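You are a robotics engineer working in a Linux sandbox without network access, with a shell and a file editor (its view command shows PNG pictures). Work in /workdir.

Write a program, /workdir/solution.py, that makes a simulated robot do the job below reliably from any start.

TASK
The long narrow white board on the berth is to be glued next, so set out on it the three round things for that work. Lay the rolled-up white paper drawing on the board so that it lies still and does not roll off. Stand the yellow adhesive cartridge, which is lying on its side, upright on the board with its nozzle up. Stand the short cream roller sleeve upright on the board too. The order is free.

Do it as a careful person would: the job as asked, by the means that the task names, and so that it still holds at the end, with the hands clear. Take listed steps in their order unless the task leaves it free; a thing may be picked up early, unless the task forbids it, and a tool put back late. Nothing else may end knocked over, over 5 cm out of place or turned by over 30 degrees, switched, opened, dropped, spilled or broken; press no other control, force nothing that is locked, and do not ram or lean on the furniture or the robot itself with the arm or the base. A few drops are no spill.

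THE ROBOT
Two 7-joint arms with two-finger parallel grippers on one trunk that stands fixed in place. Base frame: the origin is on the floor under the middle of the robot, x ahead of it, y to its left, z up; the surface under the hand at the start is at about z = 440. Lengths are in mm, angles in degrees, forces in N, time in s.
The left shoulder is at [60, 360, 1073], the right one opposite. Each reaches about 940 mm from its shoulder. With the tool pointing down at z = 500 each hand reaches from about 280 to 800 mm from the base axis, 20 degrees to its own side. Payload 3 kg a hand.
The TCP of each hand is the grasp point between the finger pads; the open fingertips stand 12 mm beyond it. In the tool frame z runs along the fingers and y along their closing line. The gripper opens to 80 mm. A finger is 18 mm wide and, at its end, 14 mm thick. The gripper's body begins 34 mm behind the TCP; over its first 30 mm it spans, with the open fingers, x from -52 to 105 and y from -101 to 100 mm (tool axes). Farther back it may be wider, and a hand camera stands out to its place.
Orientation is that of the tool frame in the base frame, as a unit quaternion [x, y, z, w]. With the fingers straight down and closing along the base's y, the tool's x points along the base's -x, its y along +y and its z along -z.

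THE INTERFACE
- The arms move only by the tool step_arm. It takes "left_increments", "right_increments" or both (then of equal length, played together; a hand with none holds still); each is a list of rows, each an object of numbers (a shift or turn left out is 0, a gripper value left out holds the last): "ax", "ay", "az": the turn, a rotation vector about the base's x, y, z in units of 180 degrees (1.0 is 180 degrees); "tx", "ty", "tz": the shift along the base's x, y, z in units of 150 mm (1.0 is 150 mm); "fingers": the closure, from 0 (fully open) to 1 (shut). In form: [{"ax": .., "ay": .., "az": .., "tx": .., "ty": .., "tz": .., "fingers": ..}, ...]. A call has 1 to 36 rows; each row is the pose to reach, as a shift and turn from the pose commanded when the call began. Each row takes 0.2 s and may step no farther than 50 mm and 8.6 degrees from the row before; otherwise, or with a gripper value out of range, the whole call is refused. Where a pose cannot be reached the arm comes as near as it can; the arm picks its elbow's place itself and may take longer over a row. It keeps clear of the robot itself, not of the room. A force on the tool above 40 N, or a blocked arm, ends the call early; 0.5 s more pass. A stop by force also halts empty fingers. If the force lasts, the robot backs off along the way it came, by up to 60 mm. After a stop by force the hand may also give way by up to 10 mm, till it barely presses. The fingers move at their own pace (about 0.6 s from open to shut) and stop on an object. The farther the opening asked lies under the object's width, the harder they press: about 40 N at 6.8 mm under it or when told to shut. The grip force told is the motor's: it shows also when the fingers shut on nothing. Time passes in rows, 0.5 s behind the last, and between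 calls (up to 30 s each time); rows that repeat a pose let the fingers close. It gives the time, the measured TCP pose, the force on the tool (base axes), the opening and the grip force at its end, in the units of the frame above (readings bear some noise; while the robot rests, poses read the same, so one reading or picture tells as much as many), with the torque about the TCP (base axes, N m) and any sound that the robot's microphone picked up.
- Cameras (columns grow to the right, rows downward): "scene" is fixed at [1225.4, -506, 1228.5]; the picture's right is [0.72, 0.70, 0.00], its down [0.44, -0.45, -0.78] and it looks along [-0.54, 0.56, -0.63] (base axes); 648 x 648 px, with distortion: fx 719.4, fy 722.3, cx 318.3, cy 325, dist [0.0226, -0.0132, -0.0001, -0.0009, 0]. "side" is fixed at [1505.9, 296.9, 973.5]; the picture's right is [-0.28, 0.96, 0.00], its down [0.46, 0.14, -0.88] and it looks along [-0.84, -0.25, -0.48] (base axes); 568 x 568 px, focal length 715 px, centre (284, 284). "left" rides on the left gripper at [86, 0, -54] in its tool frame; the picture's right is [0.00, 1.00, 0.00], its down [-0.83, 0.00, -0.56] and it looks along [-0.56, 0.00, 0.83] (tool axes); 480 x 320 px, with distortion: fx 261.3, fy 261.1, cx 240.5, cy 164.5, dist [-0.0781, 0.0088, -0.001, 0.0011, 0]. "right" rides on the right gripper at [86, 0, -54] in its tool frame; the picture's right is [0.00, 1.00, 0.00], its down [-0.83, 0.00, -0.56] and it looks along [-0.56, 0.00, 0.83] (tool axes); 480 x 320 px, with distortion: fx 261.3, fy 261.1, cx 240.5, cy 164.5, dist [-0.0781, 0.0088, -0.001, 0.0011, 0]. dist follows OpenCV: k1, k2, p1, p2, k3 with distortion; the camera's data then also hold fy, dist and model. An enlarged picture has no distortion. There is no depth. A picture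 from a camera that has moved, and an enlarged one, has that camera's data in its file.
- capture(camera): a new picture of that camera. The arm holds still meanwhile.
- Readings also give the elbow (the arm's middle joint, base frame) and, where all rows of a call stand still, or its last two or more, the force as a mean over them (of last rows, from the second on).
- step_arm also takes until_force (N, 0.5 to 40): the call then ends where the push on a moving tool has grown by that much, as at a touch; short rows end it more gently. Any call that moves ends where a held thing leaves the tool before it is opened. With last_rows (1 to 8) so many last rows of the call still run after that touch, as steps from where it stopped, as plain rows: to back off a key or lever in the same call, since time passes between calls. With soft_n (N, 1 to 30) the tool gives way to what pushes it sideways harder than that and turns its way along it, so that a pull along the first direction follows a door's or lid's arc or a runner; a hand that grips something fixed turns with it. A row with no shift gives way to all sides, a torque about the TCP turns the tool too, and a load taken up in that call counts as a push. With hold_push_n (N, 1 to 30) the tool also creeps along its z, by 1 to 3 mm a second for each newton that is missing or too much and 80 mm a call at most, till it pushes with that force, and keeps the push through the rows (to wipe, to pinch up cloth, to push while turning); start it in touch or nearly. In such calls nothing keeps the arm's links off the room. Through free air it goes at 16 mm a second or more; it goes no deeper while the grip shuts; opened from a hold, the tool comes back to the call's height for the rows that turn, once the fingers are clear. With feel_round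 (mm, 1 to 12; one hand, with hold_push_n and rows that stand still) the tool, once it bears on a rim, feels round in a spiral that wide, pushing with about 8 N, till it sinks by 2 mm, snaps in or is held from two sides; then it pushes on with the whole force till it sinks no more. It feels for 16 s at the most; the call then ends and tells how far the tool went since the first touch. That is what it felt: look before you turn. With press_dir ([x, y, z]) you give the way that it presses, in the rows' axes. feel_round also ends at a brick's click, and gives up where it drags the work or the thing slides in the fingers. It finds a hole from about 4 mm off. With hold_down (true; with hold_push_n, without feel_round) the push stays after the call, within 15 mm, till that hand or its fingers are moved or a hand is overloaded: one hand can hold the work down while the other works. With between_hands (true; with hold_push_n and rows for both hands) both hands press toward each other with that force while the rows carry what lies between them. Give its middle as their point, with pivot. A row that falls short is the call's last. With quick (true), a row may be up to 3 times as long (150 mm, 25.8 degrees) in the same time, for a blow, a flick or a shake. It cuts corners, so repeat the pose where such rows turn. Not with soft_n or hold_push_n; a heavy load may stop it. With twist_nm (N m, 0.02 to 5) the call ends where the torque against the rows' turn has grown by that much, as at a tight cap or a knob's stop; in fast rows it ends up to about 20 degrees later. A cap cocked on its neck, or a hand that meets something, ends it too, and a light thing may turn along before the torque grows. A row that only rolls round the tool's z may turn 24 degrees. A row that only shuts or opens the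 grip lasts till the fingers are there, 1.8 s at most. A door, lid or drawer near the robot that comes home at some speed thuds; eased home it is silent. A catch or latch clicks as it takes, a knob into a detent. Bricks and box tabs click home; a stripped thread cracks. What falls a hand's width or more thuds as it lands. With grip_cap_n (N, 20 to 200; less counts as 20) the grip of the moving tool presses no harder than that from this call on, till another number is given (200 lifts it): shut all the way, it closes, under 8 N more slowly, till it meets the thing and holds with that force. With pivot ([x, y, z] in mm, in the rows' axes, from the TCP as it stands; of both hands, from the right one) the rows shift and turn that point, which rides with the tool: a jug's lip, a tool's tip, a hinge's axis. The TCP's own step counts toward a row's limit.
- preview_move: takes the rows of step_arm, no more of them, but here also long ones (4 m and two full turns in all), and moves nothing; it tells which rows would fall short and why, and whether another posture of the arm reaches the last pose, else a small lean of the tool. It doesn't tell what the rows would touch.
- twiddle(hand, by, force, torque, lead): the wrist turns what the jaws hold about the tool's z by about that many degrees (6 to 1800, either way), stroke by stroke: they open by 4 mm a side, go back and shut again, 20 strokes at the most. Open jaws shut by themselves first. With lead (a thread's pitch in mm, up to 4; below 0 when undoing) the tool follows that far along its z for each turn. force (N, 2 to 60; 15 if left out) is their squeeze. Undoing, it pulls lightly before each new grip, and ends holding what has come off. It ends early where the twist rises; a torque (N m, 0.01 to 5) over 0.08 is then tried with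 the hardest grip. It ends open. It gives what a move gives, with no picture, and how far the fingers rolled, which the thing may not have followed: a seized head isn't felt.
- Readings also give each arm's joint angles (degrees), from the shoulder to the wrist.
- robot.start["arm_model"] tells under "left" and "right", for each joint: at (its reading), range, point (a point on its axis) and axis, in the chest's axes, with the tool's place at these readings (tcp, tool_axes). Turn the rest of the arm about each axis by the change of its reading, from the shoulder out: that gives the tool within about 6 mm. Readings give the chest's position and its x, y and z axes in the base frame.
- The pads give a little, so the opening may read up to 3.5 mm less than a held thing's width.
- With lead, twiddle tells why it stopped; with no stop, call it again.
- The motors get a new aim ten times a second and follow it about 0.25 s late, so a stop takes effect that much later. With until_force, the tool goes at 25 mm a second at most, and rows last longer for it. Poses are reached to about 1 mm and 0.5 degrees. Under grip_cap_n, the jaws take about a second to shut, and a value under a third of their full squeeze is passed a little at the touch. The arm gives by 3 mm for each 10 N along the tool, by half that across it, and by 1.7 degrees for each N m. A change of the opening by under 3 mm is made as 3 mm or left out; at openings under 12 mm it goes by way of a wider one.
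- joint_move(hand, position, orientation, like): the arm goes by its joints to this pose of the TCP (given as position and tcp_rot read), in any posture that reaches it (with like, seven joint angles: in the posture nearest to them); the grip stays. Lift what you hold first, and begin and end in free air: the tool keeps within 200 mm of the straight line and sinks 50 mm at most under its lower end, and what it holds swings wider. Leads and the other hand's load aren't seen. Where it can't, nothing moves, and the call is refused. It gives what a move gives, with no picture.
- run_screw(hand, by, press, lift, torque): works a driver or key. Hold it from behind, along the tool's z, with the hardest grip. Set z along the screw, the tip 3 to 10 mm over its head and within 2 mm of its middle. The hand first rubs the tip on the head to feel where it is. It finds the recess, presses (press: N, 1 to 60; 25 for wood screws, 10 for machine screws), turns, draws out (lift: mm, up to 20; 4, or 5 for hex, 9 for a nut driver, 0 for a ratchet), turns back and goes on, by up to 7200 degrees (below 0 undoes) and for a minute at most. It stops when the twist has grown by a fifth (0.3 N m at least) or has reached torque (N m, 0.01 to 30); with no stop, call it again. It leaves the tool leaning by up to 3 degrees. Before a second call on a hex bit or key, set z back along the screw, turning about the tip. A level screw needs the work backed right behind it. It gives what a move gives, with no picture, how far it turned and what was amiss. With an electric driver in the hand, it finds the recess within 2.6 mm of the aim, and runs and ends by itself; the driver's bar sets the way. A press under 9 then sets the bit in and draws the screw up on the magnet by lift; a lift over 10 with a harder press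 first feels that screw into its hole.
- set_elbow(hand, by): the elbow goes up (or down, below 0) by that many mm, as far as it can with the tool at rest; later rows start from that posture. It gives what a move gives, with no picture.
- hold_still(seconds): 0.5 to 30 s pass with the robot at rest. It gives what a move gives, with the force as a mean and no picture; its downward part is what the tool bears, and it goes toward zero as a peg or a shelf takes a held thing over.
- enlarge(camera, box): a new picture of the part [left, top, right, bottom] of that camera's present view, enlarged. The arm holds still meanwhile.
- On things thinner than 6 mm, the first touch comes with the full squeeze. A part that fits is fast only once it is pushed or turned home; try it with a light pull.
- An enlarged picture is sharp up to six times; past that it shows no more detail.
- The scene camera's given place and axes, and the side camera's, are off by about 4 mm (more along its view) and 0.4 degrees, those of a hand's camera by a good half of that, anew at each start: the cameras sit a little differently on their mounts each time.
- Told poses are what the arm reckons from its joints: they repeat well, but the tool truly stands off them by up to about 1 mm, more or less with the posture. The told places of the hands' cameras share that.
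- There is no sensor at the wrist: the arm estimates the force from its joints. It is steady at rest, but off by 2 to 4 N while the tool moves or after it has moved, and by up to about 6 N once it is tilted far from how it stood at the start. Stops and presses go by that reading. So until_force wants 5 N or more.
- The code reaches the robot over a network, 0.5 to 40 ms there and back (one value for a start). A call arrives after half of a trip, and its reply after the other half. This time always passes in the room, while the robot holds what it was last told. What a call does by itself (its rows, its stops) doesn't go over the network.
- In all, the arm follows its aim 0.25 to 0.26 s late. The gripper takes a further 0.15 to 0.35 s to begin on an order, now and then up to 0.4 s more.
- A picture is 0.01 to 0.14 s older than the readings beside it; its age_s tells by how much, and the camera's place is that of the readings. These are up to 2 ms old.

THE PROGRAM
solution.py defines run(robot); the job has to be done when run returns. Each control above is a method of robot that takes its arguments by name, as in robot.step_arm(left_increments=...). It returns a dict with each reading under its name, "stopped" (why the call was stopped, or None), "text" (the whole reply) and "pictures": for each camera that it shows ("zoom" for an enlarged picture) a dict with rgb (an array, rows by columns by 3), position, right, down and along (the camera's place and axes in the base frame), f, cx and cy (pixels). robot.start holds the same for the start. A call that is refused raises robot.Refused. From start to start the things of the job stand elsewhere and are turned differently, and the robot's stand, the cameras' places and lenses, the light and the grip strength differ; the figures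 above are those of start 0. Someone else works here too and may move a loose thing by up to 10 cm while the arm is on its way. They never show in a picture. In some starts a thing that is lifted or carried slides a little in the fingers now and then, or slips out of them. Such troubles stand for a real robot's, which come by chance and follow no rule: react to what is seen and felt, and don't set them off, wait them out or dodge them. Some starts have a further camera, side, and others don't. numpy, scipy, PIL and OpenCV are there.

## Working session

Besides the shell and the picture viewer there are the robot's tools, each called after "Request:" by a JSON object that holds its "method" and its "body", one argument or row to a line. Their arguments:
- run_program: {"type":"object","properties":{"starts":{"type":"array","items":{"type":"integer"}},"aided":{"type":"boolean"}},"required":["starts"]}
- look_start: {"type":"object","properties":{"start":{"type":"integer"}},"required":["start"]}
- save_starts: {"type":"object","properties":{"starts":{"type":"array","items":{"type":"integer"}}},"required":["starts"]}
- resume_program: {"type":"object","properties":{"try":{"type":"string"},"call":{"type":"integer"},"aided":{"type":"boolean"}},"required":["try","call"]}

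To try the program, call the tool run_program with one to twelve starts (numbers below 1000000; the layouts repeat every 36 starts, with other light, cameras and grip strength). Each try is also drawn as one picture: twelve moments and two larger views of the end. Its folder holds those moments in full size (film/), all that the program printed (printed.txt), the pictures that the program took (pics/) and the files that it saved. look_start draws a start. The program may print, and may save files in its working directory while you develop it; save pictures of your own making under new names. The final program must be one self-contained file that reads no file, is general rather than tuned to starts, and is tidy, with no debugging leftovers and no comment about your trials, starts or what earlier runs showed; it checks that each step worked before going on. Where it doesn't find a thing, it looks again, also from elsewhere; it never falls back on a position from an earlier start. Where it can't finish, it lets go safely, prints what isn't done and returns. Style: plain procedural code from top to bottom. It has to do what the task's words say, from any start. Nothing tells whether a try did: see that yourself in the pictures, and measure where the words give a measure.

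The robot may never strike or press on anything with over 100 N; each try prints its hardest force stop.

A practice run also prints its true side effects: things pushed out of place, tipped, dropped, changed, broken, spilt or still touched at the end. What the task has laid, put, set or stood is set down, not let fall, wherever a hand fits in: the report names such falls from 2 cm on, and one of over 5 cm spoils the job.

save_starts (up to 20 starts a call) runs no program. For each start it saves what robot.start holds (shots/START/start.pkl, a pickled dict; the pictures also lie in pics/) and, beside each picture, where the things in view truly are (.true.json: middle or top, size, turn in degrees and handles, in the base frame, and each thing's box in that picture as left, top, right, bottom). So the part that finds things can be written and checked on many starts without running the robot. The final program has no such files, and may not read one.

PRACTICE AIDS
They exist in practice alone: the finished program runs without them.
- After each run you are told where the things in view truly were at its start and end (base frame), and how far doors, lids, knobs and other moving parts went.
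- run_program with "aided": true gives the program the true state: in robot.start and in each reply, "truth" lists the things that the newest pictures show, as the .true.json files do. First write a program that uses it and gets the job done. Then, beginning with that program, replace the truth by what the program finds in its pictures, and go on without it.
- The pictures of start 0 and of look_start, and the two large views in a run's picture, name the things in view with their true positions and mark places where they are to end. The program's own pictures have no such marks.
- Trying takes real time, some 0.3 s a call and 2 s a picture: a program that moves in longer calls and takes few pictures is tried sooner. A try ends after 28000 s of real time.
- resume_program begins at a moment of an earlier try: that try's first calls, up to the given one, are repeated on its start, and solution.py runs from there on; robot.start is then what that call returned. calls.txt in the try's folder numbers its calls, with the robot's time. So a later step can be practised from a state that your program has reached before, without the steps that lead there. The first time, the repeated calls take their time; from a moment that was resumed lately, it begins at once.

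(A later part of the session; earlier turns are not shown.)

```bash
cd /workdir && cat src/a_base.py src/b_see.py
```

```text
"""Set out the paper roll, the roller sleeve and the adhesive cartridge on the white board.

The board, the things and what is in the way are found by fitting their shapes to the
pictures. Each pick and place is planned with a model of the arms, and each thing is set
down by touch and looked at afterwards. Lengths are in mm, angles in radians unless named.
"""
import cv2
import numpy as np
from scipy import ndimage
from scipy.spatial.transform import Rotation

HANDS = ('right', 'left')
UP = np.array([0.0, 0.0, 1.0])
BERTH_Z = 440.0
BOARD_LENGTH, BOARD_WIDTH, BOARD_THICKNESS = 840.0, 105.0, 22.0
BOARD_Z = BERTH_Z + 2 * BOARD_THICKNESS          # the board lies on a second one

# The things as cylinders, in the order of work: the lowest first, the tallest last.
# The cartridge's axis points to its nozzle, the roll's to the side of its rubber band.
SHAPES = {
    'roll': dict(radius=16.0, half=105.0, barrel=(-105.0, 105.0), band=22.0, stands=False),
    'sleeve': dict(radius=18.0, half=50.0, barrel=(-50.0, 50.0), stands=True),
    'cartridge': dict(radius=24.0, half=116.0, barrel=(-116.0, 99.0), band=(62.0, 89.0), stands=True),
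}
SQUEEZE = dict(roll=20, sleeve=20, cartridge=40)                           # N
HELD_WIDTH = dict(roll=(25, 36), sleeve=(12, 39), cartridge=(41, 52))     # the sleeve is foam and squashes


# ---------------------------------------------------------------- small helpers

def unit(v):
    return v / np.maximum(np.linalg.norm(v, axis=-1, keepdims=True), 1e-9)


def dot(a, b):
    return np.sum(a * b, axis=-1)


def ramp(x, zero, one):
    return np.clip((x - zero) / (one - zero), 0.0, 1.0)


def lack(value, wanted):
    """Squared share by which a value stays under the wanted one."""
    return np.maximum(0.0, 1.0 - value / wanted) ** 2


def direction(yaw, pitch=0.0):
    yaw, pitch = np.broadcast_arrays(yaw, pitch)
    return np.stack([np.cos(yaw) * np.cos(pitch), np.sin(yaw) * np.cos(pitch), np.sin(pitch)], axis=-1)


def turn(vector):
    return Rotation.from_rotvec(vector).as_matrix()


def turn_between(start, end):
    return Rotation.from_matrix(end @ np.swapaxes(start, -1, -2)).as_rotvec()


def tool_frame(yaw_deg, lean_deg):
    """The tool pointing down, leaned toward its camera's side and then turned about the vertical."""
    return Rotation.from_euler('ZY', [yaw_deg, lean_deg], degrees=True).as_matrix() @ np.diag([-1.0, 1.0, -1.0])


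def minimise(cost, guess, spread, rounds=8, count=120):
    """Cross-entropy search; cost takes many parameter rows at once."""
    random = np.random.default_rng(0)
    best = mean = np.array(guess, float)
    spread = np.array(spread, float)
    for _ in range(rounds):
        trials = np.vstack([best, mean, mean + spread * random.standard_normal((count, len(mean)))])
        values = cost(trials)
        elite = trials[np.argsort(values)[:count // 8]]
        best, mean, spread = elite[0], elite.mean(axis=0), 0.3 * spread + 0.8 * elite.std(axis=0)
    return best, values.min()


# ---------------------------------------------------------------- model of the arms

# Balls (x, y, z, radius in the tool frame) that cover the gripper, its camera and the flange.
PALM_BALLS = np.array(
    [(x, y, -46, 12) for x in (-15, 15) for y in (-90, -60, -30, 0, 30, 60, 90)]
    + [(0, y, -75, 32) for y in (-70, -25, 25, 70)]
    + [(-36, 0, -52, 17), (86, 0, -54, 20), (55, 0, -82, 12), (-5, -50, -122, 35), (-5, 50, -122, 35),
       (0, 0, -128, 48), (0, 0, -170, 48), (0, 0, -215, 52)], float)


def finger_balls(opening):
    return np.array([(x, side * (opening / 2 + y), z, radius) for side in (-1, 1)
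                     for x, y, z, radius in ((-3, 7, 5, 7), (3, 7, 5, 7), (0, 10, -11, 10), (0, 13, -26, 13))], float)


def read_arm(start, hand):
    model = start['arm_model'][hand]
    origin, axes = np.array(start['chest position']), np.array(start['chest axes'])
    return dict(hand=hand, at=np.radians(model['at']), range=np.radians(model['range']),
                point=origin + np.array(model['point']) @ axes, axis=unit(np.array(model['axis']) @ axes),
                tcp=origin + np.array(model['tcp']) @ axes,
                tool=Rotation.from_matrix((np.array(model['tool_axes']) @ axes).T).as_matrix())


def forward(arm, joints):
    """Tool places, tool frames, joint points and joint axes for rows of joint angles."""
    frame, shift = np.eye(3)[None], np.zeros((len(joints), 3))
    points, axes = np.empty((2, len(joints), 7, 3))
    for i in range(7):
        points[:, i], axes[:, i] = frame @ arm['point'][i] + shift, frame @ arm['axis'][i]
        cross = np.cross(np.eye(3), arm['axis'][i])
        angle = (joints[:, i] - arm['at'][i])[:, None, None]
        frame = frame @ (np.eye(3) + np.sin(angle) * cross + (1 - np.cos(angle)) * (cross @ cross))
        shift = points[:, i] - frame @ arm['point'][i]
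    return frame @ arm['tcp'] + shift, frame @ arm['tool'], points, axes


def joint_step(arm, joints, place, frame, wish=0.0):
    """The least joint motion toward the poses, as the robot makes it, plus what it can of a wished one."""
    tcp, tool, points, axes = forward(arm, joints)
    slopes = np.concatenate([np.cross(axes, tcp[:, None] - points) / 300, axes], axis=2)
    error = np.concatenate([(place - tcp) / 300, turn_between(tool, frame)], axis=1)
    size = np.linalg.norm(error, axis=1, keepdims=True)
    wish = wish + np.zeros_like(joints)
    rest = error / np.maximum(1.0, size / 0.4) - np.einsum('nji,nj->ni', slopes, wish)
    square = np.swapaxes(slopes, 1, 2) @ slopes + (1e-4 + 0.05 * size[:, :, None] ** 2) * np.eye(6)
    return joints + wish + (slopes @ np.linalg.solve(square, rest[:, :, None]))[:, :, 0], 300 * size[:, 0]


def arm_balls(arm, joints):
    """Balls that cover wrist and forearm, for rows of joint angles."""
    _, _, points, axes = forward(arm, joints)
    elbow, wrist = points[:, 3], points[:, 5]
    centres = [wrist + 30 * axes[:, 5], wrist - 30 * axes[:, 5]]
    centres += [wrist + share * (elbow - wrist) for share in (0.2, 0.4, 0.6, 0.8, 1.0)]
    return np.stack(centres, axis=1), np.array([58.0, 58.0, 72.0, 66.0, 66.0, 66.0, 75.0])


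def place_balls(balls, place, frame):
    return place[..., None, :] + balls[:, :3] @ np.swapaxes(frame, -1, -2)


def pose_of(job, hand):
    reading = job['reading']
    return np.array(reading[hand + '_position']), Rotation.from_quat(reading[hand + '_tcp_rot']).as_matrix()


def joints_of(job, hand):
    return np.radians(job['reading'][hand + '_joint angles'])


def opening_of(job, hand):
    return job['reading'][hand + '_gripper_width']


def whole_arm_balls(job, hand):
    balls = np.vstack([PALM_BALLS, finger_balls(opening_of(job, hand))])
    centres, radii = arm_balls(job['arms'][hand], joints_of(job, hand)[None])
    return np.vstack([place_balls(balls, *pose_of(job, hand)), centres[0]]), np.r_[balls[:, 3], radii]


# ---------------------------------------------------------------- pictures

def project(view, points):
    """Pixels of points; those behind or far beside the camera fall outside the picture."""
    axes = np.array([view['right'], view['down'], view['along']], np.float32)
    local = (points - view['position']).astype(np.float32) @ axes.T
    depth = np.maximum(local[..., 2], 1e-3)
    x, y = np.clip(local[..., 0] / depth, -9, 9), np.clip(local[..., 1] / depth, -9, 9)
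    r = np.minimum(x * x + y * y, 2.0)
    k1, k2, p1, p2, k3 = (float(k) for k in view['dist'])
    gain = 1 + r * (k1 + r * (k2 + r * k3))
    return np.stack([view['f'] * (x * gain + 2 * p1 * x * y + p2 * (r + 2 * x * x)) + view['cx'],
                     view['fy'] * (y * gain + 2 * p2 * x * y + p1 * (r + 2 * y * y)) + view['cy']],
                    axis=-1).astype(np.float32)


def cast(view, pixels, height):
    """Where the rays through pixels meet a level plane (very far off if they miss it)."""
    matrix = np.array([[view['f'], 0, view['cx']], [0, view['fy'], view['cy']], [0, 0, 1]])
    flat = cv2.undistortPoints(np.array(pixels, float).reshape(-1, 1, 2), matrix, view['dist'])[:, 0]
    rays = view['along'] + flat[:, :1] * view['right'] + flat[:, 1:] * view['down']
    return view['position'] + rays * ((height - view['position'][2]) / np.minimum(rays[:, 2:], -1e-3))


def sample(view, points, image=None):
    """Values of a picture's maps at points, with the channels first."""
    image = view['maps'] if image is None else image
    pixels = project(view, points).reshape(-1, 2)
    padded = np.vstack([pixels, np.zeros((-len(pixels) % 1024, 2), np.float32)]).reshape(-1, 1024, 2)
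    values = cv2.remap(image, padded, None, cv2.INTER_LINEAR).reshape(padded.size // 2, -1)[:len(pixels)]
    return np.ascontiguousarray(values.T).reshape(-1, *points.shape[:-1])


def pixel_size(view, point):
    return max(dot(point - view['position'], view['along']), 40.0) / view['f']


def blank_balls(view, mask, centres, radii):
    for centre, radius, pixel in zip(centres, radii, project(view, centres)):
        depth = dot(centre - view['position'], view['along'])
        if depth > radius and np.linalg.norm(centre - view['position']) < 2 * depth:
            cv2.circle(mask, (int(pixel[0]), int(pixel[1])), int(1.15 * radius * view['f'] / depth) + 2, 0, -1)


def robot_free(job, view):
    """1 where the picture is not covered by the robot."""
    free = np.ones(view['rgb'].shape[:2], np.uint8)
    for hand in HANDS:
        if hand != view['camera']:
            blank_balls(view, free, *whole_arm_balls(job, hand))
            continue
        place, frame = pose_of(job, hand)
        for side in (-1, 1):
            corners = np.array([(x, side * (opening_of(job, hand) / 2 + y), z) for x in (-11, 11) for y, z in
                                ((-2, 13), (17, 13), (-2, -12), (28, -22), (3, -36), (34, -36))])
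            cv2.fillConvexPoly(free, cv2.convexHull(project(view, place + corners @ frame.T).astype(np.int32)), 0)
    return free


def make_view(job, camera, picture):
    """A picture with four maps: red over green, green over blue, lightness (all against the berth) and free."""
    view = {key: np.array(picture[key], float) for key in ('position', 'right', 'down', 'along')}
    view.update(camera=camera, rgb=picture['rgb'], f=float(picture['f']), fy=float(picture.get('fy', picture['f'])),
                cx=float(picture['cx']), cy=float(picture['cy']), slack=6.0 if camera in HANDS else 12.0,
                dist=np.zeros(5) if picture.get('dist') is None else np.array(picture['dist'], float))
    rgb = view['rgb'].astype(np.float32)
    soft = np.log(cv2.GaussianBlur(rgb, (0, 0), 0.9) + 6)
    light = np.log(cv2.GaussianBlur(rgb.mean(axis=2), (0, 0), 0.6) + 6)
    maps = np.dstack([soft[..., 0] - soft[..., 1], soft[..., 1] - soft[..., 2], light, robot_free(job, view)])
    plain = (np.abs(maps[..., :2]).max(axis=2) < 0.2) & (light > np.log(80)) & (maps[..., 3] > 0)
    burnt = ramp(rgb.min(axis=2), 240, 254)
    neutral = np.median(maps[plain & (burnt == 0)], axis=0) if (plain & (burnt == 0)).sum() > 500 else [0, 0, 5.1]
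    maps[..., :2] -= (1 - burnt[..., None]) * neutral[:2]
    maps[..., 2] -= neutral[2]
    view['maps'] = maps.astype(np.float32)
    return view


def is_yellow(s):
    return ramp(s[1], 0.3, 0.6) * ramp(s[1] - s[0], 0.1, 0.35)


def is_red(s):
    return ramp(s[0], 0.3, 0.55) * ramp(s[0] - s[1], -0.1, 0.15)


def is_cream(s):
    return ramp(s[1], 0.05, 0.13) * ramp(s[1] - s[0], 0.02, 0.08) * ramp(s[1], 0.45, 0.33) * ramp(s[2], -1.8, -1.3)


def is_white(s):
    return ramp(np.hypot(s[0] + 0.02, s[1] + 0.01), 0.13, 0.05) * ramp(s[2], -1.5, -0.9)


def is_brown(s):
    return ramp(s[0], 0.06, 0.15) * ramp(s[1], 0.01, 0.08) * ramp(s[0], 0.5, 0.35) * ramp(s[1], 0.45, 0.3)


def contrast(inner, outer):
    step = np.sqrt(((inner[0] + inner[1] - outer[0] - outer[1]) / 0.1) ** 2 + ((inner[2] - outer[2]) / 0.12) ** 2)
    return step ** 2 / (1 + step ** 2)


# ---------------------------------------------------------------- how well a shape fits the pictures

def across_edge(view, points, tangents, centres, reach):
    """Samples inside and outside a convex outline, at mixed distances so that the fit peaks smoothly."""
    out = unit(np.cross(tangents, points - view['position']))
    mixed = reach * np.sqrt(0.1 + 0.9 * (np.arange(points.shape[1]) * 0.382 % 1))
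    out *= (np.sign(dot(out, points - centres[:, None])) * mixed)[..., None]
    inner, outer = sample(view, points - out), sample(view, points + out)
    return inner, outer, inner[3] * outer[3]


def cylinder_clues(view, name, centres, axes, reach):
    """For many poses of a thing: a list of (share, agreement from 0 to 1, seen from 0 to 1)."""
    shape = SHAPES[name]
    radius, (low, high) = shape['radius'], shape['barrel']
    height = dot(view['position'] - centres, axes)[:, None]
    beside = view['position'] - centres - height * axes
    facing, axis = unit(beside)[:, None], axes[:, None]
    sideways = np.cross(axis, facing)
    graze = np.arccos(np.minimum(radius / np.linalg.norm(beside, axis=1, keepdims=True), 0.99))

    def radial(angle):
        return np.cos(angle)[..., None] * facing + np.sin(angle)[..., None] * sideways

    def skin(along, angle):
        along, angle = np.broadcast_arrays(along, angle)
        return centres[:, None] + along[..., None] * axis + radius * radial(angle)

    def flanks(stations):
        angles = graze * np.repeat([-1, 1], len(stations))
        return across_edge(view, skin(np.tile(stations, 2), angles), axis, centres, reach)

    stations = np.linspace(low + 6, high - 6, 16)
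    sides = flanks(stations)
    fan, ends_at = np.tile(np.linspace(-0.75, 0.75, 8), 2), np.repeat([low, high], 8)
    faces_us = (height - ends_at) * np.sign(ends_at) > 0
    angles = np.where(faces_us, np.pi + fan * (np.pi - graze), fan * graze)
    ends = across_edge(view, skin(ends_at, angles), radial(angles + np.pi / 2), centres, reach)
    body = sample(view, skin(np.repeat(stations[::3], 3), graze * np.tile([-0.5, 0.0, 0.5], 6)))
    around = graze * np.array([-0.55, -0.2, 0.2, 0.55])

    if name == 'sleeve':
        end = centres[:, None] + np.sign(height)[..., None] * high * axis
        bore = sample(view, end + np.linspace(-0.6, 0.6, 7)[:, None] * radius * sideways)
        shows = ramp((np.abs(height) - high) / np.linalg.norm(beside, axis=1, keepdims=True), 0.2, 0.5)
        hole = ramp(bore[2].max(axis=1) - bore[2][:, 1:-1].min(axis=1), 0.15, 0.6)[:, None]
        clues = [(share, ramp(is_cream(inner) - is_cream(outer), 0.0, 0.7), seen)
                 for share, (inner, outer, seen) in ((0.4, sides), (0.3, ends))]
        return clues + [(0.15, is_cream(body), body[3]), (0.15, hole, shows * bore[3].min(axis=1, keepdims=True))]
    if name == 'cartridge':
        clues = [(share, np.maximum(is_yellow(inner), is_red(inner)) * (1 - is_yellow(outer)), seen)
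                 for share, (inner, outer, seen) in ((0.45, sides), (0.1, ends))]
        clues.append((0.2, np.maximum(is_yellow(body), is_red(body)), body[3]))
        for share, edge, way in ((0.2, shape['band'][0], 1), (0.05, shape['band'][1], -1)):
            steps = way * min(reach, 9) * np.array([0.5, 1.0, 0.35, 0.75])
            red, yellow = sample(view, skin(edge + steps, around)), sample(view, skin(edge - steps, around))
            clues.append((share, is_red(red) * is_yellow(yellow), red[3] * yellow[3]))
        return clues
    beyond = flanks(np.array([low - 32, low - 24, low - 16, high + 16, high + 24, high + 32]))
    clues = [(0.45, is_white(sides[0]) * contrast(*sides[:2]), sides[2]), (0.1, contrast(*ends[:2]), ends[2]),
             (0.1, 1 - contrast(*beyond[:2]), beyond[2]), (0.08, is_white(body), body[3])]
    shifts = np.r_[-reach - 6, reach + 6, np.arange(-(reach // 4), reach // 4 + 1) * 3]
    band = np.stack([sample(view, skin(shape['band'] + shift, around)) for shift in shifts], axis=1)
    warmth = band[0] + band[1]
    stripe = ramp(warmth[2:].max(axis=0) - warmth[:2].max(axis=0), 0.03, 0.22)
    return clues + [(0.27, stripe * is_white(band[:, 0]) * is_white(band[:, 1]), band[3].min(axis=0))]


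def board_clues(view, centres, axes, reach):
    """The same for poses of the board: a white top with edges all round and brown sawn sides."""
    along, across = axes[:, None], np.cross(UP, axes)[:, None]
    clues = []
    for share, tangent, normal, length, width, count in ((0.33, along, across, BOARD_LENGTH, BOARD_WIDTH, 20),
                                                         (0.07, across, along, BOARD_WIDTH, BOARD_LENGTH, 4)):
        stations = ((np.arange(count) + 0.5) / count - 0.5)[:, None] * length
        for out in (normal, -normal):
            edge = centres[:, None] + stations * tangent + out * width / 2
            inner, outer, seen = across_edge(view, edge, tangent, centres, reach)
            shows = ramp(dot(unit(view['position'] - edge), out), 0.05, 0.2)
            side = sample(view, edge - UP * BOARD_THICKNESS / 2)
            agreement = contrast(inner, outer) * (1 - shows * (1 - 0.5 * is_brown(side) - 0.5 * is_brown(outer)))
            clues.append((share, is_white(inner) * agreement, seen))
    top = sample(view, centres[:, None] + np.linspace(-0.45, 0.45, 15)[:, None] * BOARD_LENGTH * along)
    return clues + [(0.2, is_white(top) * ramp(top[2], -1.3, -0.3), top[3])]


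def match(views, name, centres, axes, fine=None, prior=0.28):
    """Agreement of poses with the pictures, from 0 to 1; it tends to the prior where little is seen.

    Edges may be off by each camera's slack, or by about as many mm as fine says.
    """
    total, weight = np.zeros((2, len(centres)))
    for view in views:
        size = pixel_size(view, centres.mean(axis=0))
        reach = max(2.5 * size, fine) if fine else view['slack']
        clues = (board_clues(view, centres, axes, reach) if name == 'board'
                 else cylinder_clues(view, name, centres, axes, reach))
        trust = 1.0 if view['camera'] in HANDS else 0.6
        for share, agreement, seen in clues:
            total += trust * share * (agreement * seen).mean(axis=1)
            weight += trust * share * seen.mean(axis=1)
    return (total + 0.18 * prior) / (weight + 0.18)


# ---------------------------------------------------------------- finding the board and the things

SURE = 0.56                                      # a match above this is taken as a sighting


def in_workspace(points):
    return (points[:, 0] > 0) & (np.hypot(points[:, 0], points[:, 1]) < 1150)


def on_board(board, points):
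    """Points along and across the board, from its middle."""
    offset = points - board['centre']
    return dot(offset, board['axis']), dot(offset, np.cross(UP, board['axis']))


def support_height(board, points):
    along, across = on_board(board, points)
    return np.where((np.abs(along) < BOARD_LENGTH / 2) & (np.abs(across) < BOARD_WIDTH / 2), BOARD_Z, BERTH_Z)


def poses_from(job, name, standing, rows):
    """Poses at rest for rows of x, y, yaw and pitch; the board's axis points away from the robot."""
    centres = np.c_[rows[:, :2], np.full(len(rows), BOARD_Z)]
    if name == 'board':
        axes = direction(rows[:, 2])
        return centres, axes * np.where(dot(axes, centres) < 0, -1, 1)[:, None]
    shape = SHAPES[name]
    if standing:
        centres[:, 2] = support_height(job['board'], centres) + shape['half']
        return centres, np.tile(UP, (len(rows), 1))
    axes = direction(rows[:, 2], rows[:, 3])
    offsets = np.linspace(*shape['barrel'], 15)[:, None] * axes[:, None]
    ground = support_height(job['board'], centres[:, None] + offsets)
    centres[:, 2] = (ground - offsets[..., 2]).max(axis=1) + shape['radius'] * np.cos(rows[:, 3])
    return centres, axes


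def resting_pose(job, name, standing, row):
    centres, axes = poses_from(job, name, standing, row[None])
    return dict(name=name, standing=standing, row=row, centre=centres[0], axis=axes[0])


def refine(job, views, name, standing, row, fine=None):
    """The best pose at rest near a guess."""
    def cost(rows):
        slant = 0.25 * np.abs(rows[:, 3]) if name == 'roll' else 0.6 * np.abs(rows[:, 3])
        return slant - match(views, name, *poses_from(job, name, standing, rows), fine)

    spread = np.array([12, 12, 0.02, 0] if name == 'board' else [8, 8, 0, 0] if standing else [8, 8, 0.1, 0.06])
    row, _ = minimise(cost, row, spread * (0.35 if fine else 1.0), rounds=8 if fine else 6, count=100)
    pose = resting_pose(job, name, standing, row)
    return dict(pose, match=match(views, name, pose['centre'][None], pose['axis'][None])[0])


def board_guesses(view):
    """Rows for the board beside each long border between white and brown."""
    maps = np.moveaxis(view['maps'], 2, 0)
    brown = (is_brown(maps) > 0.5).astype(np.uint8)
    border = (cv2.dilate(brown, np.ones((3, 3))) > brown) & (maps[3] > 0) & (maps[2] > -0.8)
    lines = cv2.HoughLinesP(border.astype(np.uint8), 1, np.pi / 360, 35, minLineLength=60, maxLineGap=12)
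    rows = []
    for line in [] if lines is None else lines[:40]:
        ends = cast(view, line.reshape(2, 2), BOARD_Z)
        if in_workspace(ends).any():
            axis = unit(ends[1] - ends[0])
            away = np.cross(UP, axis) * np.sign(dot(np.cross(UP, axis), ends[0] - view['position']))
            rows += [np.r_[(ends.mean(axis=0) + away * BOARD_WIDTH / 2 + axis * slide)[:2],
                           np.arctan2(axis[1], axis[0]), 0.0] for slide in range(-300, 301, 100)]
    return [(False, row) for row in rows if in_workspace(row[None])[0]]


def thing_guesses(view, name):
    """Rows for a thing, lying and standing, at each patch of its colour (the roll: of its rubber band)."""
    maps, shape = np.moveaxis(view['maps'], 2, 0), SHAPES[name]
    middle = cast(view, [view['cx'], view['cy']], BERTH_Z)[0]
    size = min(pixel_size(view, middle), 2.5)
    if name == 'roll':
        warmth, box = maps[0] + maps[1], np.ones((int(14 / size) | 1,) * 2)
        around = cv2.morphologyEx(warmth, cv2.MORPH_OPEN, box)
        mask = (warmth - around > 0.1) & (np.abs(around + 0.04) < 0.1) & (maps[2] > -1.4) & (maps[0] > 0.04)
        limits = (25, 700)
    else:
        colour = is_yellow(maps) if name == 'cartridge' else is_cream(maps)
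        mask = cv2.morphologyEx((colour > 0.5).astype(np.uint8), cv2.MORPH_OPEN, np.ones((int(8 / size) | 1,) * 2)) > 0
        limits = (600, 40000) if name == 'cartridge' else (200, 12000)
    _, _, stats, middles = cv2.connectedComponentsWithStats((mask & (maps[3] > 0)).astype(np.uint8))
    guesses = []
    for index in 1 + np.argsort(-stats[1:, 4])[:40]:
        for ground in (BERTH_Z, BOARD_Z):
            spot = cast(view, middles[index], ground + shape['radius'] * (1.7 if name == 'roll' else 1.0))
            if not (in_workspace(spot)[0] and limits[0] < stats[index, 4] * pixel_size(view, spot[0]) ** 2 < limits[1]):
                continue
            slides = dict(roll=[-22], sleeve=[0], cartridge=[-20, 25, 65])[name]
            guesses += [(False, np.r_[(spot[0] + slide * direction(yaw))[:2], yaw, 0.0])
                        for yaw in np.radians(np.arange(0, 360, 10)) for slide in slides]
            if shape['stands']:
                guesses += [(True, np.r_[cast(view, middles[index], ground + share * shape['half'])[0, :2], 0.0, 0.0])
                            for share in (0.5, 0.75, 1.0, 1.25, 1.5)]
    return guesses


def slide_board(views, board):
    """The board's row, slid along itself until sharp cross edges lie at its ends and none between them."""
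    step, half = 4.0, int(BOARD_LENGTH / 8)
    stations = np.arange(-2 * half, 2 * half + 1) * step
    lanes = np.linspace(-0.35, 0.35, 5)[:, None, None] * BOARD_WIDTH * np.cross(UP, board['axis'])
    points = board['centre'] + stations[:, None] * board['axis'] + lanes
    value = np.zeros(2 * half + 1)
    for view in views:
        ahead, behind = sample(view, points + step * board['axis']), sample(view, points - step * board['axis'])
        edge = np.sort(contrast(ahead, behind) * ahead[3] * behind[3], axis=0)[1] ** 2
        ends = ndimage.gaussian_filter1d(ndimage.maximum_filter1d(edge, 3), view['slack'] / 8)
        inside = np.convolve(edge, np.ones(2 * half - 9), 'same')[half:-half]
        value += ends[:2 * half + 1] + ends[2 * half:] - 0.2 * inside
    return board['row'] + np.r_[stations[half + np.argmax(value)] * board['axis'][:2], 0, 0]


def search(job, views, name):
    """The best pose of the board or of a thing anywhere in these pictures, or None."""
    guesses = [guess for view in views
               for guess in (board_guesses(view) if name == 'board' else thing_guesses(view, name))]
    found = []
    for standing in (False, True):
        rows = np.array([row for stands, row in guesses if stands == standing]).reshape(-1, 4)
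        if len(rows):
            values = match(views, name, *poses_from(job, name, standing, rows))
            for _ in range(2 if standing else 4):
                best = rows[np.argmax(values)]
                if values.max() > 0.2:
                    pose = refine(job, views, name, standing, best)
                    found.append(refine(job, views, name, False, slide_board(views, pose), 3.0)
                                 if name == 'board' else pose)
                alike = (np.linalg.norm(rows[:, :2] - best[:2], axis=1) < 30) & (np.cos(rows[:, 2] - best[2]) > 0.9)
                values[alike] = -1
    return max(found, key=lambda pose: pose['match'], default=None)
```

```bash
cd /workdir && cat src/c_room.py src/d_plan.py
```

```text
# ---------------------------------------------------------------- what is in the way

GRID_CORNER, GRID_STEP, GRID_SHAPE = np.array([50.0, -750.0, BERTH_Z + 4]), 10.0, (105, 175, 70)


def cord_map(view):
    """Two maps: nearness to a thin dark line, and whether such a line could be seen there."""
    light, free = view['maps'][..., 2], view['maps'][..., 3]
    behind = cv2.morphologyEx(light, cv2.MORPH_CLOSE, np.ones((15, 15)))
    line = (behind - light > 0.55) & (light < -0.8) & (view['maps'][..., 0] < 0.15) & (free > 0)
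    line &= ~ndimage.binary_dilation(ndimage.binary_erosion(line, np.ones((8, 8))), np.ones((17, 17)))
    distance = cv2.distanceTransform((~line).astype(np.uint8), cv2.DIST_L2, 3)
    return np.dstack([1 / (1 + (distance / 7) ** 2), ramp(behind, -1.1, -0.4) * free]).astype(np.float32), line


def cord_points(rows, lengths):
    """Points of cords that leave the berth at x, y toward a yaw and hang with a given radius of bend."""
    bend = np.abs(rows[:, 3:]) + 1e-3
    run, rise = bend * np.arcsinh(lengths / bend), np.hypot(bend, np.maximum(lengths, 0)) - bend
    foot = np.c_[rows[:, :2], np.full(len(rows), BERTH_Z + 3)]
    return foot[:, None] + run[..., None] * direction(rows[:, 2])[:, None] + rise[..., None] * UP


def find_cord(board, views):
    """Points along a cord that hangs down across the board; none if no such cord shows."""
    maps, lines = zip(*[cord_map(view) for view in views])

    def agreement(points):
        near, seen = np.stack([sample(view, points, image) for view, image in zip(views, maps)], axis=1)
        return ((near * seen).sum(axis=0) / (seen.sum(axis=0) + 1.5)) ** 2

    def cost(rows):
        points = cord_points(rows, np.linspace(0, 520, 27))
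        along, across = on_board(board, points)
        crosses = (across[:, 0] * across[:, -1] < 0) & (np.abs(along).max(axis=1) < BOARD_LENGTH / 2)
        hanging = ramp(points[..., 2], BERTH_Z - 20, BERTH_Z + 50)
        return ramp(rows[:, 3], 240, 500) - crosses * (hanging * agreement(points)).mean(axis=1)

    feet = np.vstack([cast(view, np.argwhere(line)[::5, ::-1], BERTH_Z + 3) for view, line in zip(views, lines)
                      if line.any()] + [np.array([[500.0, 0.0, BERTH_Z]])])
    feet = np.unique(np.round(feet[in_workspace(feet), :2] / 16), axis=0) * 16
    feet = feet[np.argsort(-agreement(np.c_[feet, np.full(len(feet), BERTH_Z + 3)]))[:200]]
    rows = np.array([(*foot, yaw, bend) for foot in feet
                     for yaw in np.radians(np.arange(0, 360, 10)) for bend in (120, 200)])
    values, fits = np.concatenate([cost(part) for part in np.array_split(rows, 10)]), []
    for _ in range(8):
        best = rows[np.argmin(values)]
        fits.append(minimise(cost, best, [15, 15, 0.1, 30], rounds=10))
        values[(np.linalg.norm(rows[:, :2] - best[:2], axis=1) < 40) & (np.cos(rows[:, 2] - best[2]) > 0.95)] = 0
    row, value = min(fits, key=lambda fit: fit[1])
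    return cord_points(row[None], np.arange(-40, 1000, 5.0))[0] if value < -0.08 else np.zeros((0, 3))


def clutter_map(view):
    """Two maps: too dark or too coloured for the bare berth, and seen."""
    s = np.moveaxis(view['maps'], 2, 0)
    odd = np.maximum(ramp(s[2], -0.8, -1.2), ramp(np.maximum(np.abs(s[0]), np.abs(s[1])), 0.22, 0.35))
    return np.dstack([cv2.dilate(odd, np.ones((5, 5))), s[3] * (1 - is_yellow(s))]).astype(np.float32)


def distance_grid(filled):
    if not filled.any():
        return np.full(GRID_SHAPE, 1000.0, np.float32)
    return (ndimage.distance_transform_edt(~filled) * GRID_STEP).astype(np.float32)


def map_room(job, views):
    """Distance grids for the hanging cord and for whatever no picture shows to be bare berth.

    Such clutter is taken to reach 70 mm up. The side of the board from which nothing is fetched
    gets no close look, so the hands keep 130 mm above all of it.
    """
    job['cord'] = find_cord(job['board'], views)
    cells = np.round((job['cord'] - GRID_CORNER) / GRID_STEP).astype(int)
    filled = np.zeros(GRID_SHAPE, bool)
    filled[tuple(cells[((cells >= 0) & (cells < GRID_SHAPE)).all(axis=1)].T)] = True
    job['cord grid'] = distance_grid(filled)

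    points = GRID_CORNER + GRID_STEP * np.moveaxis(np.indices((*GRID_SHAPE[:2], 13), np.float32), 0, -1)
    odd, seen = np.stack([sample(view, points, clutter_map(view)) for view in views], axis=1)
    clutter = ((odd * seen).sum(axis=0) > 0.75 * seen.sum(axis=0)) & (seen.sum(axis=0) > 1.5)
    along, across = on_board(job['board'], points)
    clutter &= (np.abs(along) > BOARD_LENGTH / 2 + 10) | (np.abs(across) > BOARD_WIDTH / 2 + 30)
    clutter &= (points[..., 2] < BERTH_Z + 70) & ndimage.maximum_filter(clutter[..., :3].any(axis=2), 3)[..., None]
    for pose in job['things'].values():
        clutter &= thing_gap(pose, points) > 14
    clutter[..., 2:] &= ndimage.binary_opening(clutter, np.ones((2, 2, 3)))[..., 2:]
    side = np.sign(sum(on_board(job['board'], pose['centre'])[1] for pose in job['things'].values()))
    filled = np.zeros(GRID_SHAPE, bool)
    filled[..., :13] = clutter | (-side * across > BOARD_WIDTH / 2 + 68)
    job['clutter grid'] = distance_grid(filled)


def grid_gap(grid, points):
    cells = np.moveaxis((points - GRID_CORNER) / GRID_STEP, -1, 0)
    return ndimage.map_coordinates(grid, cells, order=1, mode='nearest') - 3


def box_gap(*beyond):
    """Distance to a box, from how far points lie beyond each pair of its faces."""
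    return np.sqrt(sum(np.maximum(part, 0) ** 2 for part in beyond)) + np.minimum(np.maximum.reduce(beyond), 0)


def ground_gap(board, points):
    along, across = on_board(board, points)
    return np.minimum(points[..., 2] - BERTH_Z, box_gap(np.abs(along) - BOARD_LENGTH / 2,
                                                        np.abs(across) - BOARD_WIDTH / 2, points[..., 2] - BOARD_Z))


def thing_gap(pose, points):
    offset, shape = points - pose['centre'], SHAPES[pose['name']]
    along = dot(offset, pose['axis'])
    return box_gap(np.abs(along) - shape['half'],
                   np.sqrt(np.maximum(dot(offset, offset) - along ** 2, 0)) - shape['radius'])


def robot_gap(hand, points):
    """Distance to the other arm, which waits at its rest, and to the plate that the arms stand on."""
    gap = box_gap(points[..., 0] - 170, np.abs(points[..., 1]) - 480, np.abs(points[..., 2] - 710) - 30)
    for height, radius in ((80, 110), (230, 80), (340, 80)):
        gap = np.minimum(gap, np.linalg.norm(points - REST[HANDS[hand == 'right']] - height * UP, axis=-1) - radius)
    return gap


def crowding(job, hand, centres, radii, skip=None):
    """A cost for sets of balls: 0 with room to spare, 1 to 3 at a touch. The thing named in skip is left out."""
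    def worst(gaps, wanted):
        return lack((gaps - radii).min(axis=-1), wanted)

    cost = 2 * worst(grid_gap(job['cord grid'], centres), 35) + worst(grid_gap(job['clutter grid'], centres), 18)
    for name, pose in job['things'].items():
        if name != skip:
            cost += 3 * worst(thing_gap(pose, centres), 35)
    return cost + 2 * worst(robot_gap(hand, centres), 40)


# ---------------------------------------------------------------- planning
# A hold is where a thing's centre and axis lie in the tool frame.

SPOTS = np.arange(-390.0, 391.0, 10.0)           # places along the board's middle line
RETREAT = 70.0                                   # how far the open hand draws back
LIFT = 40.0                                      # height at which carrying begins and ends


def strain(arm, joints, error):
    margin = np.minimum(joints - arm['range'][:, 0], arm['range'][:, 1] - joints).min(axis=-1)
    return 1.5 * lack(margin, np.radians(10)) + 0.5 * joints[:, 2] ** 2 + np.minimum(error / 3, 5) ** 2


def settle(arm, joints, places, frames):
    _, tool, _, axes = forward(arm, joints)
    joints[:, 6] += dot(turn_between(tool, frames), axes[:, 6])
    for _ in range(14):
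        joints, error = joint_step(arm, joints, places, frames)
        joints[:, :6] = np.clip(joints[:, :6], *arm['range'][:6].T)
    middle = arm['range'][6].mean()
    joints[:, 6] = middle + (joints[:, 6] - middle + np.pi) % (2 * np.pi) - np.pi
    return joints, strain(arm, joints, error)


def reach(arm, joints, places, frames):
    """Joint angles for poses and their strain, found from the given angles or else with the wrist aimed first."""
    found, cost = settle(arm, joints + np.zeros((len(places), 7)), places, frames)
    stuck = np.nonzero(cost > 0.2)[0]
    if len(stuck):
        aimed, aims = (joints + np.zeros((len(places), 7)))[stuck], frames[stuck, :, 2]
        forearm, hinge = np.swapaxes(forward(arm, aimed)[3][:, 4:6], 0, 1)
        wanted = np.cross(forearm, aims)
        aimed[:, 4] += np.arctan2(dot(np.cross(hinge, wanted), forearm), dot(hinge, wanted))
        aimed[:, 4] = (aimed[:, 4] + np.pi) % (2 * np.pi) - np.pi
        aimed[:, 5] = np.arccos(np.clip(dot(forearm, aims), -1, 1))
        aimed, other = settle(arm, aimed, places[stuck], frames[stuck])
        better = other + 0.1 < cost[stuck]
        found[stuck[better]], cost[stuck[better]] = aimed[better], other[better] + 0.1
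    return found, cost


def arm_cost(job, hand, joints):
    centres, radii = arm_balls(job['arms'][hand], joints)
    return (crowding(job, hand, centres[:, :5], radii[:5])
            + 4 * lack((ground_gap(job['board'], centres) - radii).min(axis=-1), 30))


def pose_cost(job, hand, places, frames, shifts, name=None):
    """Cost of tool poses at a thing, together with the poses at these shifts from them."""
    balls = np.vstack([PALM_BALLS, finger_balls(open_for(name))])
    leeway = np.where(np.arange(len(balls)) < len(PALM_BALLS), 0.0, 9.0) - balls[:, 3]
    cost, joints = np.zeros(len(places)), np.tile(joints_of(job, hand), (len(places), 1))
    for shift in shifts:
        live = cost < 6
        centres = place_balls(balls, (places + shift)[live], frames[live])
        cost[live] = np.maximum(cost[live], crowding(job, hand, centres, balls[:, 3], name)
                                + 30 * lack((ground_gap(job['board'], centres) + leeway).min(axis=-1), 12))
    cost[cost >= 6] = np.inf
    for shift in shifts[::max(len(shifts) - 1, 1)]:
        live = cost < 8
        if live.any():
            joints[live], strained = reach(job['arms'][hand], joints[live], (places + shift)[live], frames[live])
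            cost[live] += 0.7 * (strained + arm_cost(job, hand, joints[live]))
    return cost


def open_for(name):
    return 80.0 if name is None else 2 * SHAPES[name]['radius'] + 22


def thing_balls(name, centres, axes):
    radius, half = SHAPES[name]['radius'], SHAPES[name]['half']
    stations = np.linspace(0.7 * radius - half, half - 0.7 * radius, int(1.6 * half / radius) + 1)
    return centres[..., None, :] + stations[:, None] * axes[..., None, :], np.full(len(stations), radius + 1)


def possible_holds(name):
    """Centres, axes and costs of the holds that leave the palm clear of the thing."""
    offsets = dict(roll=np.arange(-80, 81, 20), sleeve=[-30, 0, 30], cartridge=[-10, 0, 10])[name]
    angle, offset = (part.ravel() for part in np.meshgrid(np.radians(np.arange(0, 360, 10)), offsets))
    axes = np.stack([np.sin(angle), 0 * angle, np.cos(angle)], axis=1)
    centres = 2 * UP - offset[:, None] * axes
    gaps = thing_gap(dict(name=name, centre=centres[:, None], axis=axes[:, None]), PALM_BALLS[:, :3]) - PALM_BALLS[:, 3]
    cost = dict(roll=0.7 * (offset / 100) ** 2 + 2 * axes[:, 2] ** 2,
                sleeve=0.5 * (1 + np.sign(offset) * axes[:, 2]) + 0.3 * axes[:, 0] ** 2,
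                cartridge=((offset - 7) / 25) ** 2 + 4 * axes[:, 2] ** 2 + 0.4 * (axes[:, 0] < 0))[name]
    good = (gaps.min(axis=1) > 7) & (cost < 1.2)
    return centres[good], axes[good], cost[good]


def axis_frames(axes, sideways):
    sideways = unit(sideways - dot(sideways, axes)[..., None] * axes)
    axes = axes + 0 * sideways
    return np.stack([np.cross(sideways, axes), sideways, axes], axis=-1)


def tool_frames(hold_axes, axis, standing):
    """For each hold, the sensible tool frames all round a thing's axis: hold numbers and frames."""
    first = np.array([1.0, 0.0, 0.0]) if standing else unit(np.cross(UP, axis))
    spins = np.radians(np.arange(0, 360, 10))[:, None]
    around = axis_frames(axis, np.cos(spins) * first + np.sin(spins) * np.cross(axis, first))
    frames = around @ np.swapaxes(axis_frames(hold_axes, np.array([0.0, 1.0, 0.0])), 1, 2)[:, None]
    sensible = (frames[..., 2, 2] < (0.35 if standing else -0.6)) & (np.abs(frames[..., 2, 1]) < 0.4)
    return np.nonzero(sensible)[0], frames[sensible]


def pickings(job, hand, name, holds):
    """The ways to take a thing where it is: hold numbers, places, frames and costs."""
    pose = job['things'][name]
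    index, frames = tool_frames(holds[1], pose['axis'], pose['standing'])
    places = pose['centre'] - np.einsum('nij,nj->ni', frames, holds[0][index])
    back = -frames[:, :, 2]
    cost = pose_cost(job, hand, places, frames, [130 * back, LIFT * UP, 60 * back, 0.0], name)
    return index, places, frames, cost + holds[2][index] + 0.4 * (1 - back[:, 2]) + frames[:, 2, 1] ** 2


def goal_centres(job, name, spots):
    shape = SHAPES[name]
    height = shape['half'] if shape['stands'] else shape['radius']
    return job['board']['centre'] + np.multiply.outer(spots, job['board']['axis']) + height * UP


def placings(job, hand, name, holds):
    """The ways to set a held thing on the board: hold and spot numbers, axes, hovers, places, frames and costs.

    The hover is the shift from which the thing comes down; it lies farther back where the cord hangs low.
    """
    shape, along = SHAPES[name], job['board']['axis']
    goals = goal_centres(job, name, SPOTS)
    hovers = LIFT * UP - np.outer([0, 35, 70], along)
    tight = np.array([crowding(job, hand, *thing_balls(name, goals + hover, UP if shape['stands'] else along), name)
                      for hover in [*hovers, 6 * UP]])
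    hover = hovers[np.argmin(tight[:3] + [[0.0], [0.05], [0.1]], axis=0)]
    behind_cord = np.minimum.accumulate(grid_gap(job['cord grid'], goals + 60 * UP)) < 45
    spot_cost = np.maximum(tight[:3].min(axis=0), tight[3]) + 0.8 * behind_cord
    near = np.nonzero((np.linalg.norm(goals - job['arms'][hand]['point'][1], axis=1) < 1000) & (spot_cost < 6)
                      & (np.abs(SPOTS) + footprint(name) < BOARD_LENGTH / 2 - 8))[0]
    near = near[spot_cost[near] < spot_cost[near].min(initial=6) + 2.5]
    ways = []
    for axis in dict(roll=[along, -along], sleeve=[UP, -UP], cartridge=[UP])[name]:
        index, frames = tool_frames(holds[1], axis, shape['stands'])
        spot, which = (part.ravel() for part in np.meshgrid(near, np.arange(len(index))))
        ways.append((index[which], spot, np.tile(axis, (len(spot), 1)), frames[which]))
    index, spot, axes, frames = (np.concatenate(part) for part in zip(*ways))
    places = goals[spot] - np.einsum('nij,nj->ni', frames, holds[0][index])
    cost = pose_cost(job, hand, places, frames, [-RETREAT * frames[:, :, 2], hover[spot], 0.0], name)
    return index, spot, axes, hover[spot], places, frames, cost + spot_cost[spot] + 2 * frames[:, 2, 1] ** 2


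def footprint(name):
    return SHAPES[name]['radius' if SHAPES[name]['stands'] else 'half']


def spacing_costs(job, name):
    """For each spot of a thing: the least cost of fitting the other two on the board as well."""
    total, grids = 0.0, {}
    for axis, other in enumerate(SHAPES):
        form = [-1 if i == axis else 1 for i in range(3)]
        if other != name and is_set_out(job, other):
            spots, cost = np.array([on_board(job['board'], job['things'][other]['centre'])[0]]), np.zeros(1)
        else:
            spots, cost = SPOTS, np.minimum(job['prospects'].get(other, 0 * SPOTS), 20) * (other != name)
            cost = cost + 2 * lack(BOARD_LENGTH / 2 - np.abs(SPOTS) - footprint(other), 25)
        total, grids[other] = total + cost.reshape(form), spots.reshape(form)
    for one, other, wanted in (('roll', 'sleeve', 50), ('roll', 'cartridge', 50), ('sleeve', 'cartridge', 65)):
        total = total + 5 * lack(np.abs(grids[one] - grids[other]) - footprint(one) - footprint(other), wanted)
    return total.min(axis=tuple(axis for axis, other in enumerate(SHAPES) if other != name))


def weigh_up(job, name):
    """For each hand: its pickings, and the cost of each hold at each spot. It also notes the thing's prospects."""
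    holds, choices, prospect = possible_holds(name), {}, np.full(len(SPOTS), np.inf)
    for hand in HANDS:
        index, places, frames, cost = pickings(job, hand, name, holds)
        for place, frame in job['failed grasps']:
            cost += 2 * ((np.linalg.norm(places - place, axis=1) < 25) & (dot(frames[:, :, 0], frame[:, 0]) > 0.8))
        easiest = np.argsort(cost)
        easiest = easiest[np.sort(np.unique(index[easiest], return_index=True)[1])][:30]
        easiest = easiest[cost[easiest] < min(cost.min(), prospect.min(), 6) + 2]
        table = np.full((len(holds[0]), len(SPOTS)), np.inf)
        if len(easiest):
            which, spot, *_, turned, effort = placings(job, hand, name, [part[index[easiest]] for part in holds])
            if len(which):
                effort += 0.15 * np.linalg.norm(turn_between(frames[easiest][which], turned), axis=1)
                np.minimum.at(table, (index[easiest][which], spot), effort)
            prospect = np.minimum(prospect, (cost[easiest, None] + table[index[easiest]]).min(axis=0))
        choices[hand] = index, places, frames, cost, table
    job['prospects'][name] = prospect
    return holds, choices


def unlike_best(job, hand, frames, cost):
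    """Numbers and costs of up to three good poses that differ in turn; less turning from now is better."""
    chosen = []
    if len(cost):
        cost = cost + 0.08 * np.linalg.norm(turn_between(pose_of(job, hand)[1], frames), axis=1)
    while len(chosen) < 3 and cost.min(initial=np.inf) < 10:
        best = np.argmin(cost)
        chosen.append((best, cost[best]))
        cost[np.linalg.norm(turn_between(frames[best], frames), axis=1) < 0.5] = np.inf
    return chosen


def choose_grasps(job, name):
    """A few goals, the best first, for taking a thing so that it can also be set out."""
    holds, choices = weigh_up(job, name)
    spacing, goals = spacing_costs(job, name), []
    for hand, (index, places, frames, cost, table) in choices.items():
        later = (table + spacing - spacing.min()).min(axis=1)
        goals += [dict(hand=hand, place=places[i], frame=frames[i], hover=-130 * frames[i, :, 2], cost=total,
                       hold=dict(name=name, centre=holds[0][index[i]], axis=holds[1][index[i]]))
                  for i, total in unlike_best(job, hand, frames, cost + later[index])]
    return sorted(goals, key=lambda goal: goal['cost'])


def choose_placings(job, hand):
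    """A few goals, the best first, for setting out what the hand holds."""
    hold, name = job['held'], job['held']['name']
    _, spot, axes, hovers, places, frames, cost = placings(job, hand, name, (hold['centre'][None], hold['axis'][None]))
    spacing = spacing_costs(job, name)
    return [dict(hand=hand, place=places[i], frame=frames[i], hover=hovers[i], cost=total,
                 axis=axes[i], centre=goal_centres(job, name, SPOTS[spot[i]]))
            for i, total in unlike_best(job, hand, frames, cost + (spacing - spacing.min())[spot])]


def aligned(hold, centre, axis, frame):
    """The tool pose nearest to a frame at which a hold lies at this centre and along this axis."""
    frame = Rotation.align_vectors([axis], [frame @ hold['axis']])[0].as_matrix() @ frame
    return centre - frame @ hold['centre'], frame


def plan_route(job, goal):
    """Places, frames and cost of a way in three legs to a goal's hover, from where the arm can reach the goal."""
    hand, hold, place, frame = goal['hand'], job['held'], goal['place'] + goal['hover'], goal['frame']
    arm, joints, (start_place, start_frame) = job['arms'][hand], joints_of(job, hand), pose_of(job, hand)
    end_joints = reach(arm, joints, place[None], frame[None])[0][0]
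    balls = np.vstack([PALM_BALLS, finger_balls(opening_of(job, hand))])
    if hold:
        balls = np.vstack([balls, np.column_stack(thing_balls(hold['name'], hold['centre'], hold['axis']))])
    shares = np.linspace(0, 1, 90)[:, None]
    swing = forward(arm, joints + shares * (end_joints - joints))[1]
    swing = turn(shares * turn_between(swing[-1], frame) + (1 - shares) * turn_between(swing[0], start_frame)) @ swing
    span = np.linalg.norm(place - start_place) + 100 * np.abs(end_joints - joints).max()
    steps = int(np.clip(span / 80, 3, 8))
    weights = np.array([np.interp(np.arange(4 * steps + 1), [0, steps, 3 * steps, 4 * steps], one) for one in np.eye(4)]).T

    def course(rows):
        """A row holds the two corners, as shifts from the straight line, and the share of the turn made at each."""
        corners = np.tile(np.c_[start_place + np.outer([0, 0.25, 0.75, 1], place - start_place), [0, 0.25, 0.75, 1]],
                          (len(rows), 1, 1))
        corners[:, 1:3] += rows.reshape(-1, 2, 4)
        points = weights @ corners
        return points[..., :3], swing[np.round(np.clip(points[..., 3], 0, 1) * (len(swing) - 1)).astype(int)]

    def cost(rows):
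        places, frames = course(rows)
        tracked, strained = [np.tile(joints, (len(rows), 1))], 0.0
        for step_place, step_frame in [*zip(np.swapaxes(places, 0, 1), np.swapaxes(frames, 0, 1)),
                                       (place - goal['hover'] / 2, frame), (goal['place'], frame)][1:]:
            moved = tracked[-1]
            for _ in range(3):
                moved, error = joint_step(arm, moved, step_place, step_frame)
                moved = np.clip(moved, *arm['range'].T)
            tracked.append(moved)
            strained = np.maximum(strained, 0.4 * strain(arm, moved, error / 3))
        centres = place_balls(balls, places, frames)
        low = (ground_gap(job['board'], centres) - balls[:, 3]).min(axis=-1)
        tight = (crowding(job, hand, centres, balls[:, 3]) + 4 * lack(low, 32)
                 + arm_cost(job, hand, np.stack(tracked[:-2], axis=1).reshape(-1, 7)).reshape(len(rows), -1))
        length = np.linalg.norm(np.diff(places, axis=1), axis=2).sum(axis=1)
        height = low.mean(axis=1) / 400 if hold else 0.1 * lack(low, 150).mean(axis=1)
        return (tight.max(axis=1) + 2 * tight.mean(axis=1) + strained + length / 1500 + height
                + 0.1 * np.abs(rows[:, 3::4]).sum(axis=1))

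    size = min(0.3 * span + 15, 130)
    row, value = minimise(cost, [0, 0, 0.3 * size, 0] * 2, [size, size, size, 0.2] * 2, rounds=9, count=112)
    places, frames = course(row[None])
    return places[0], frames[0], value
```

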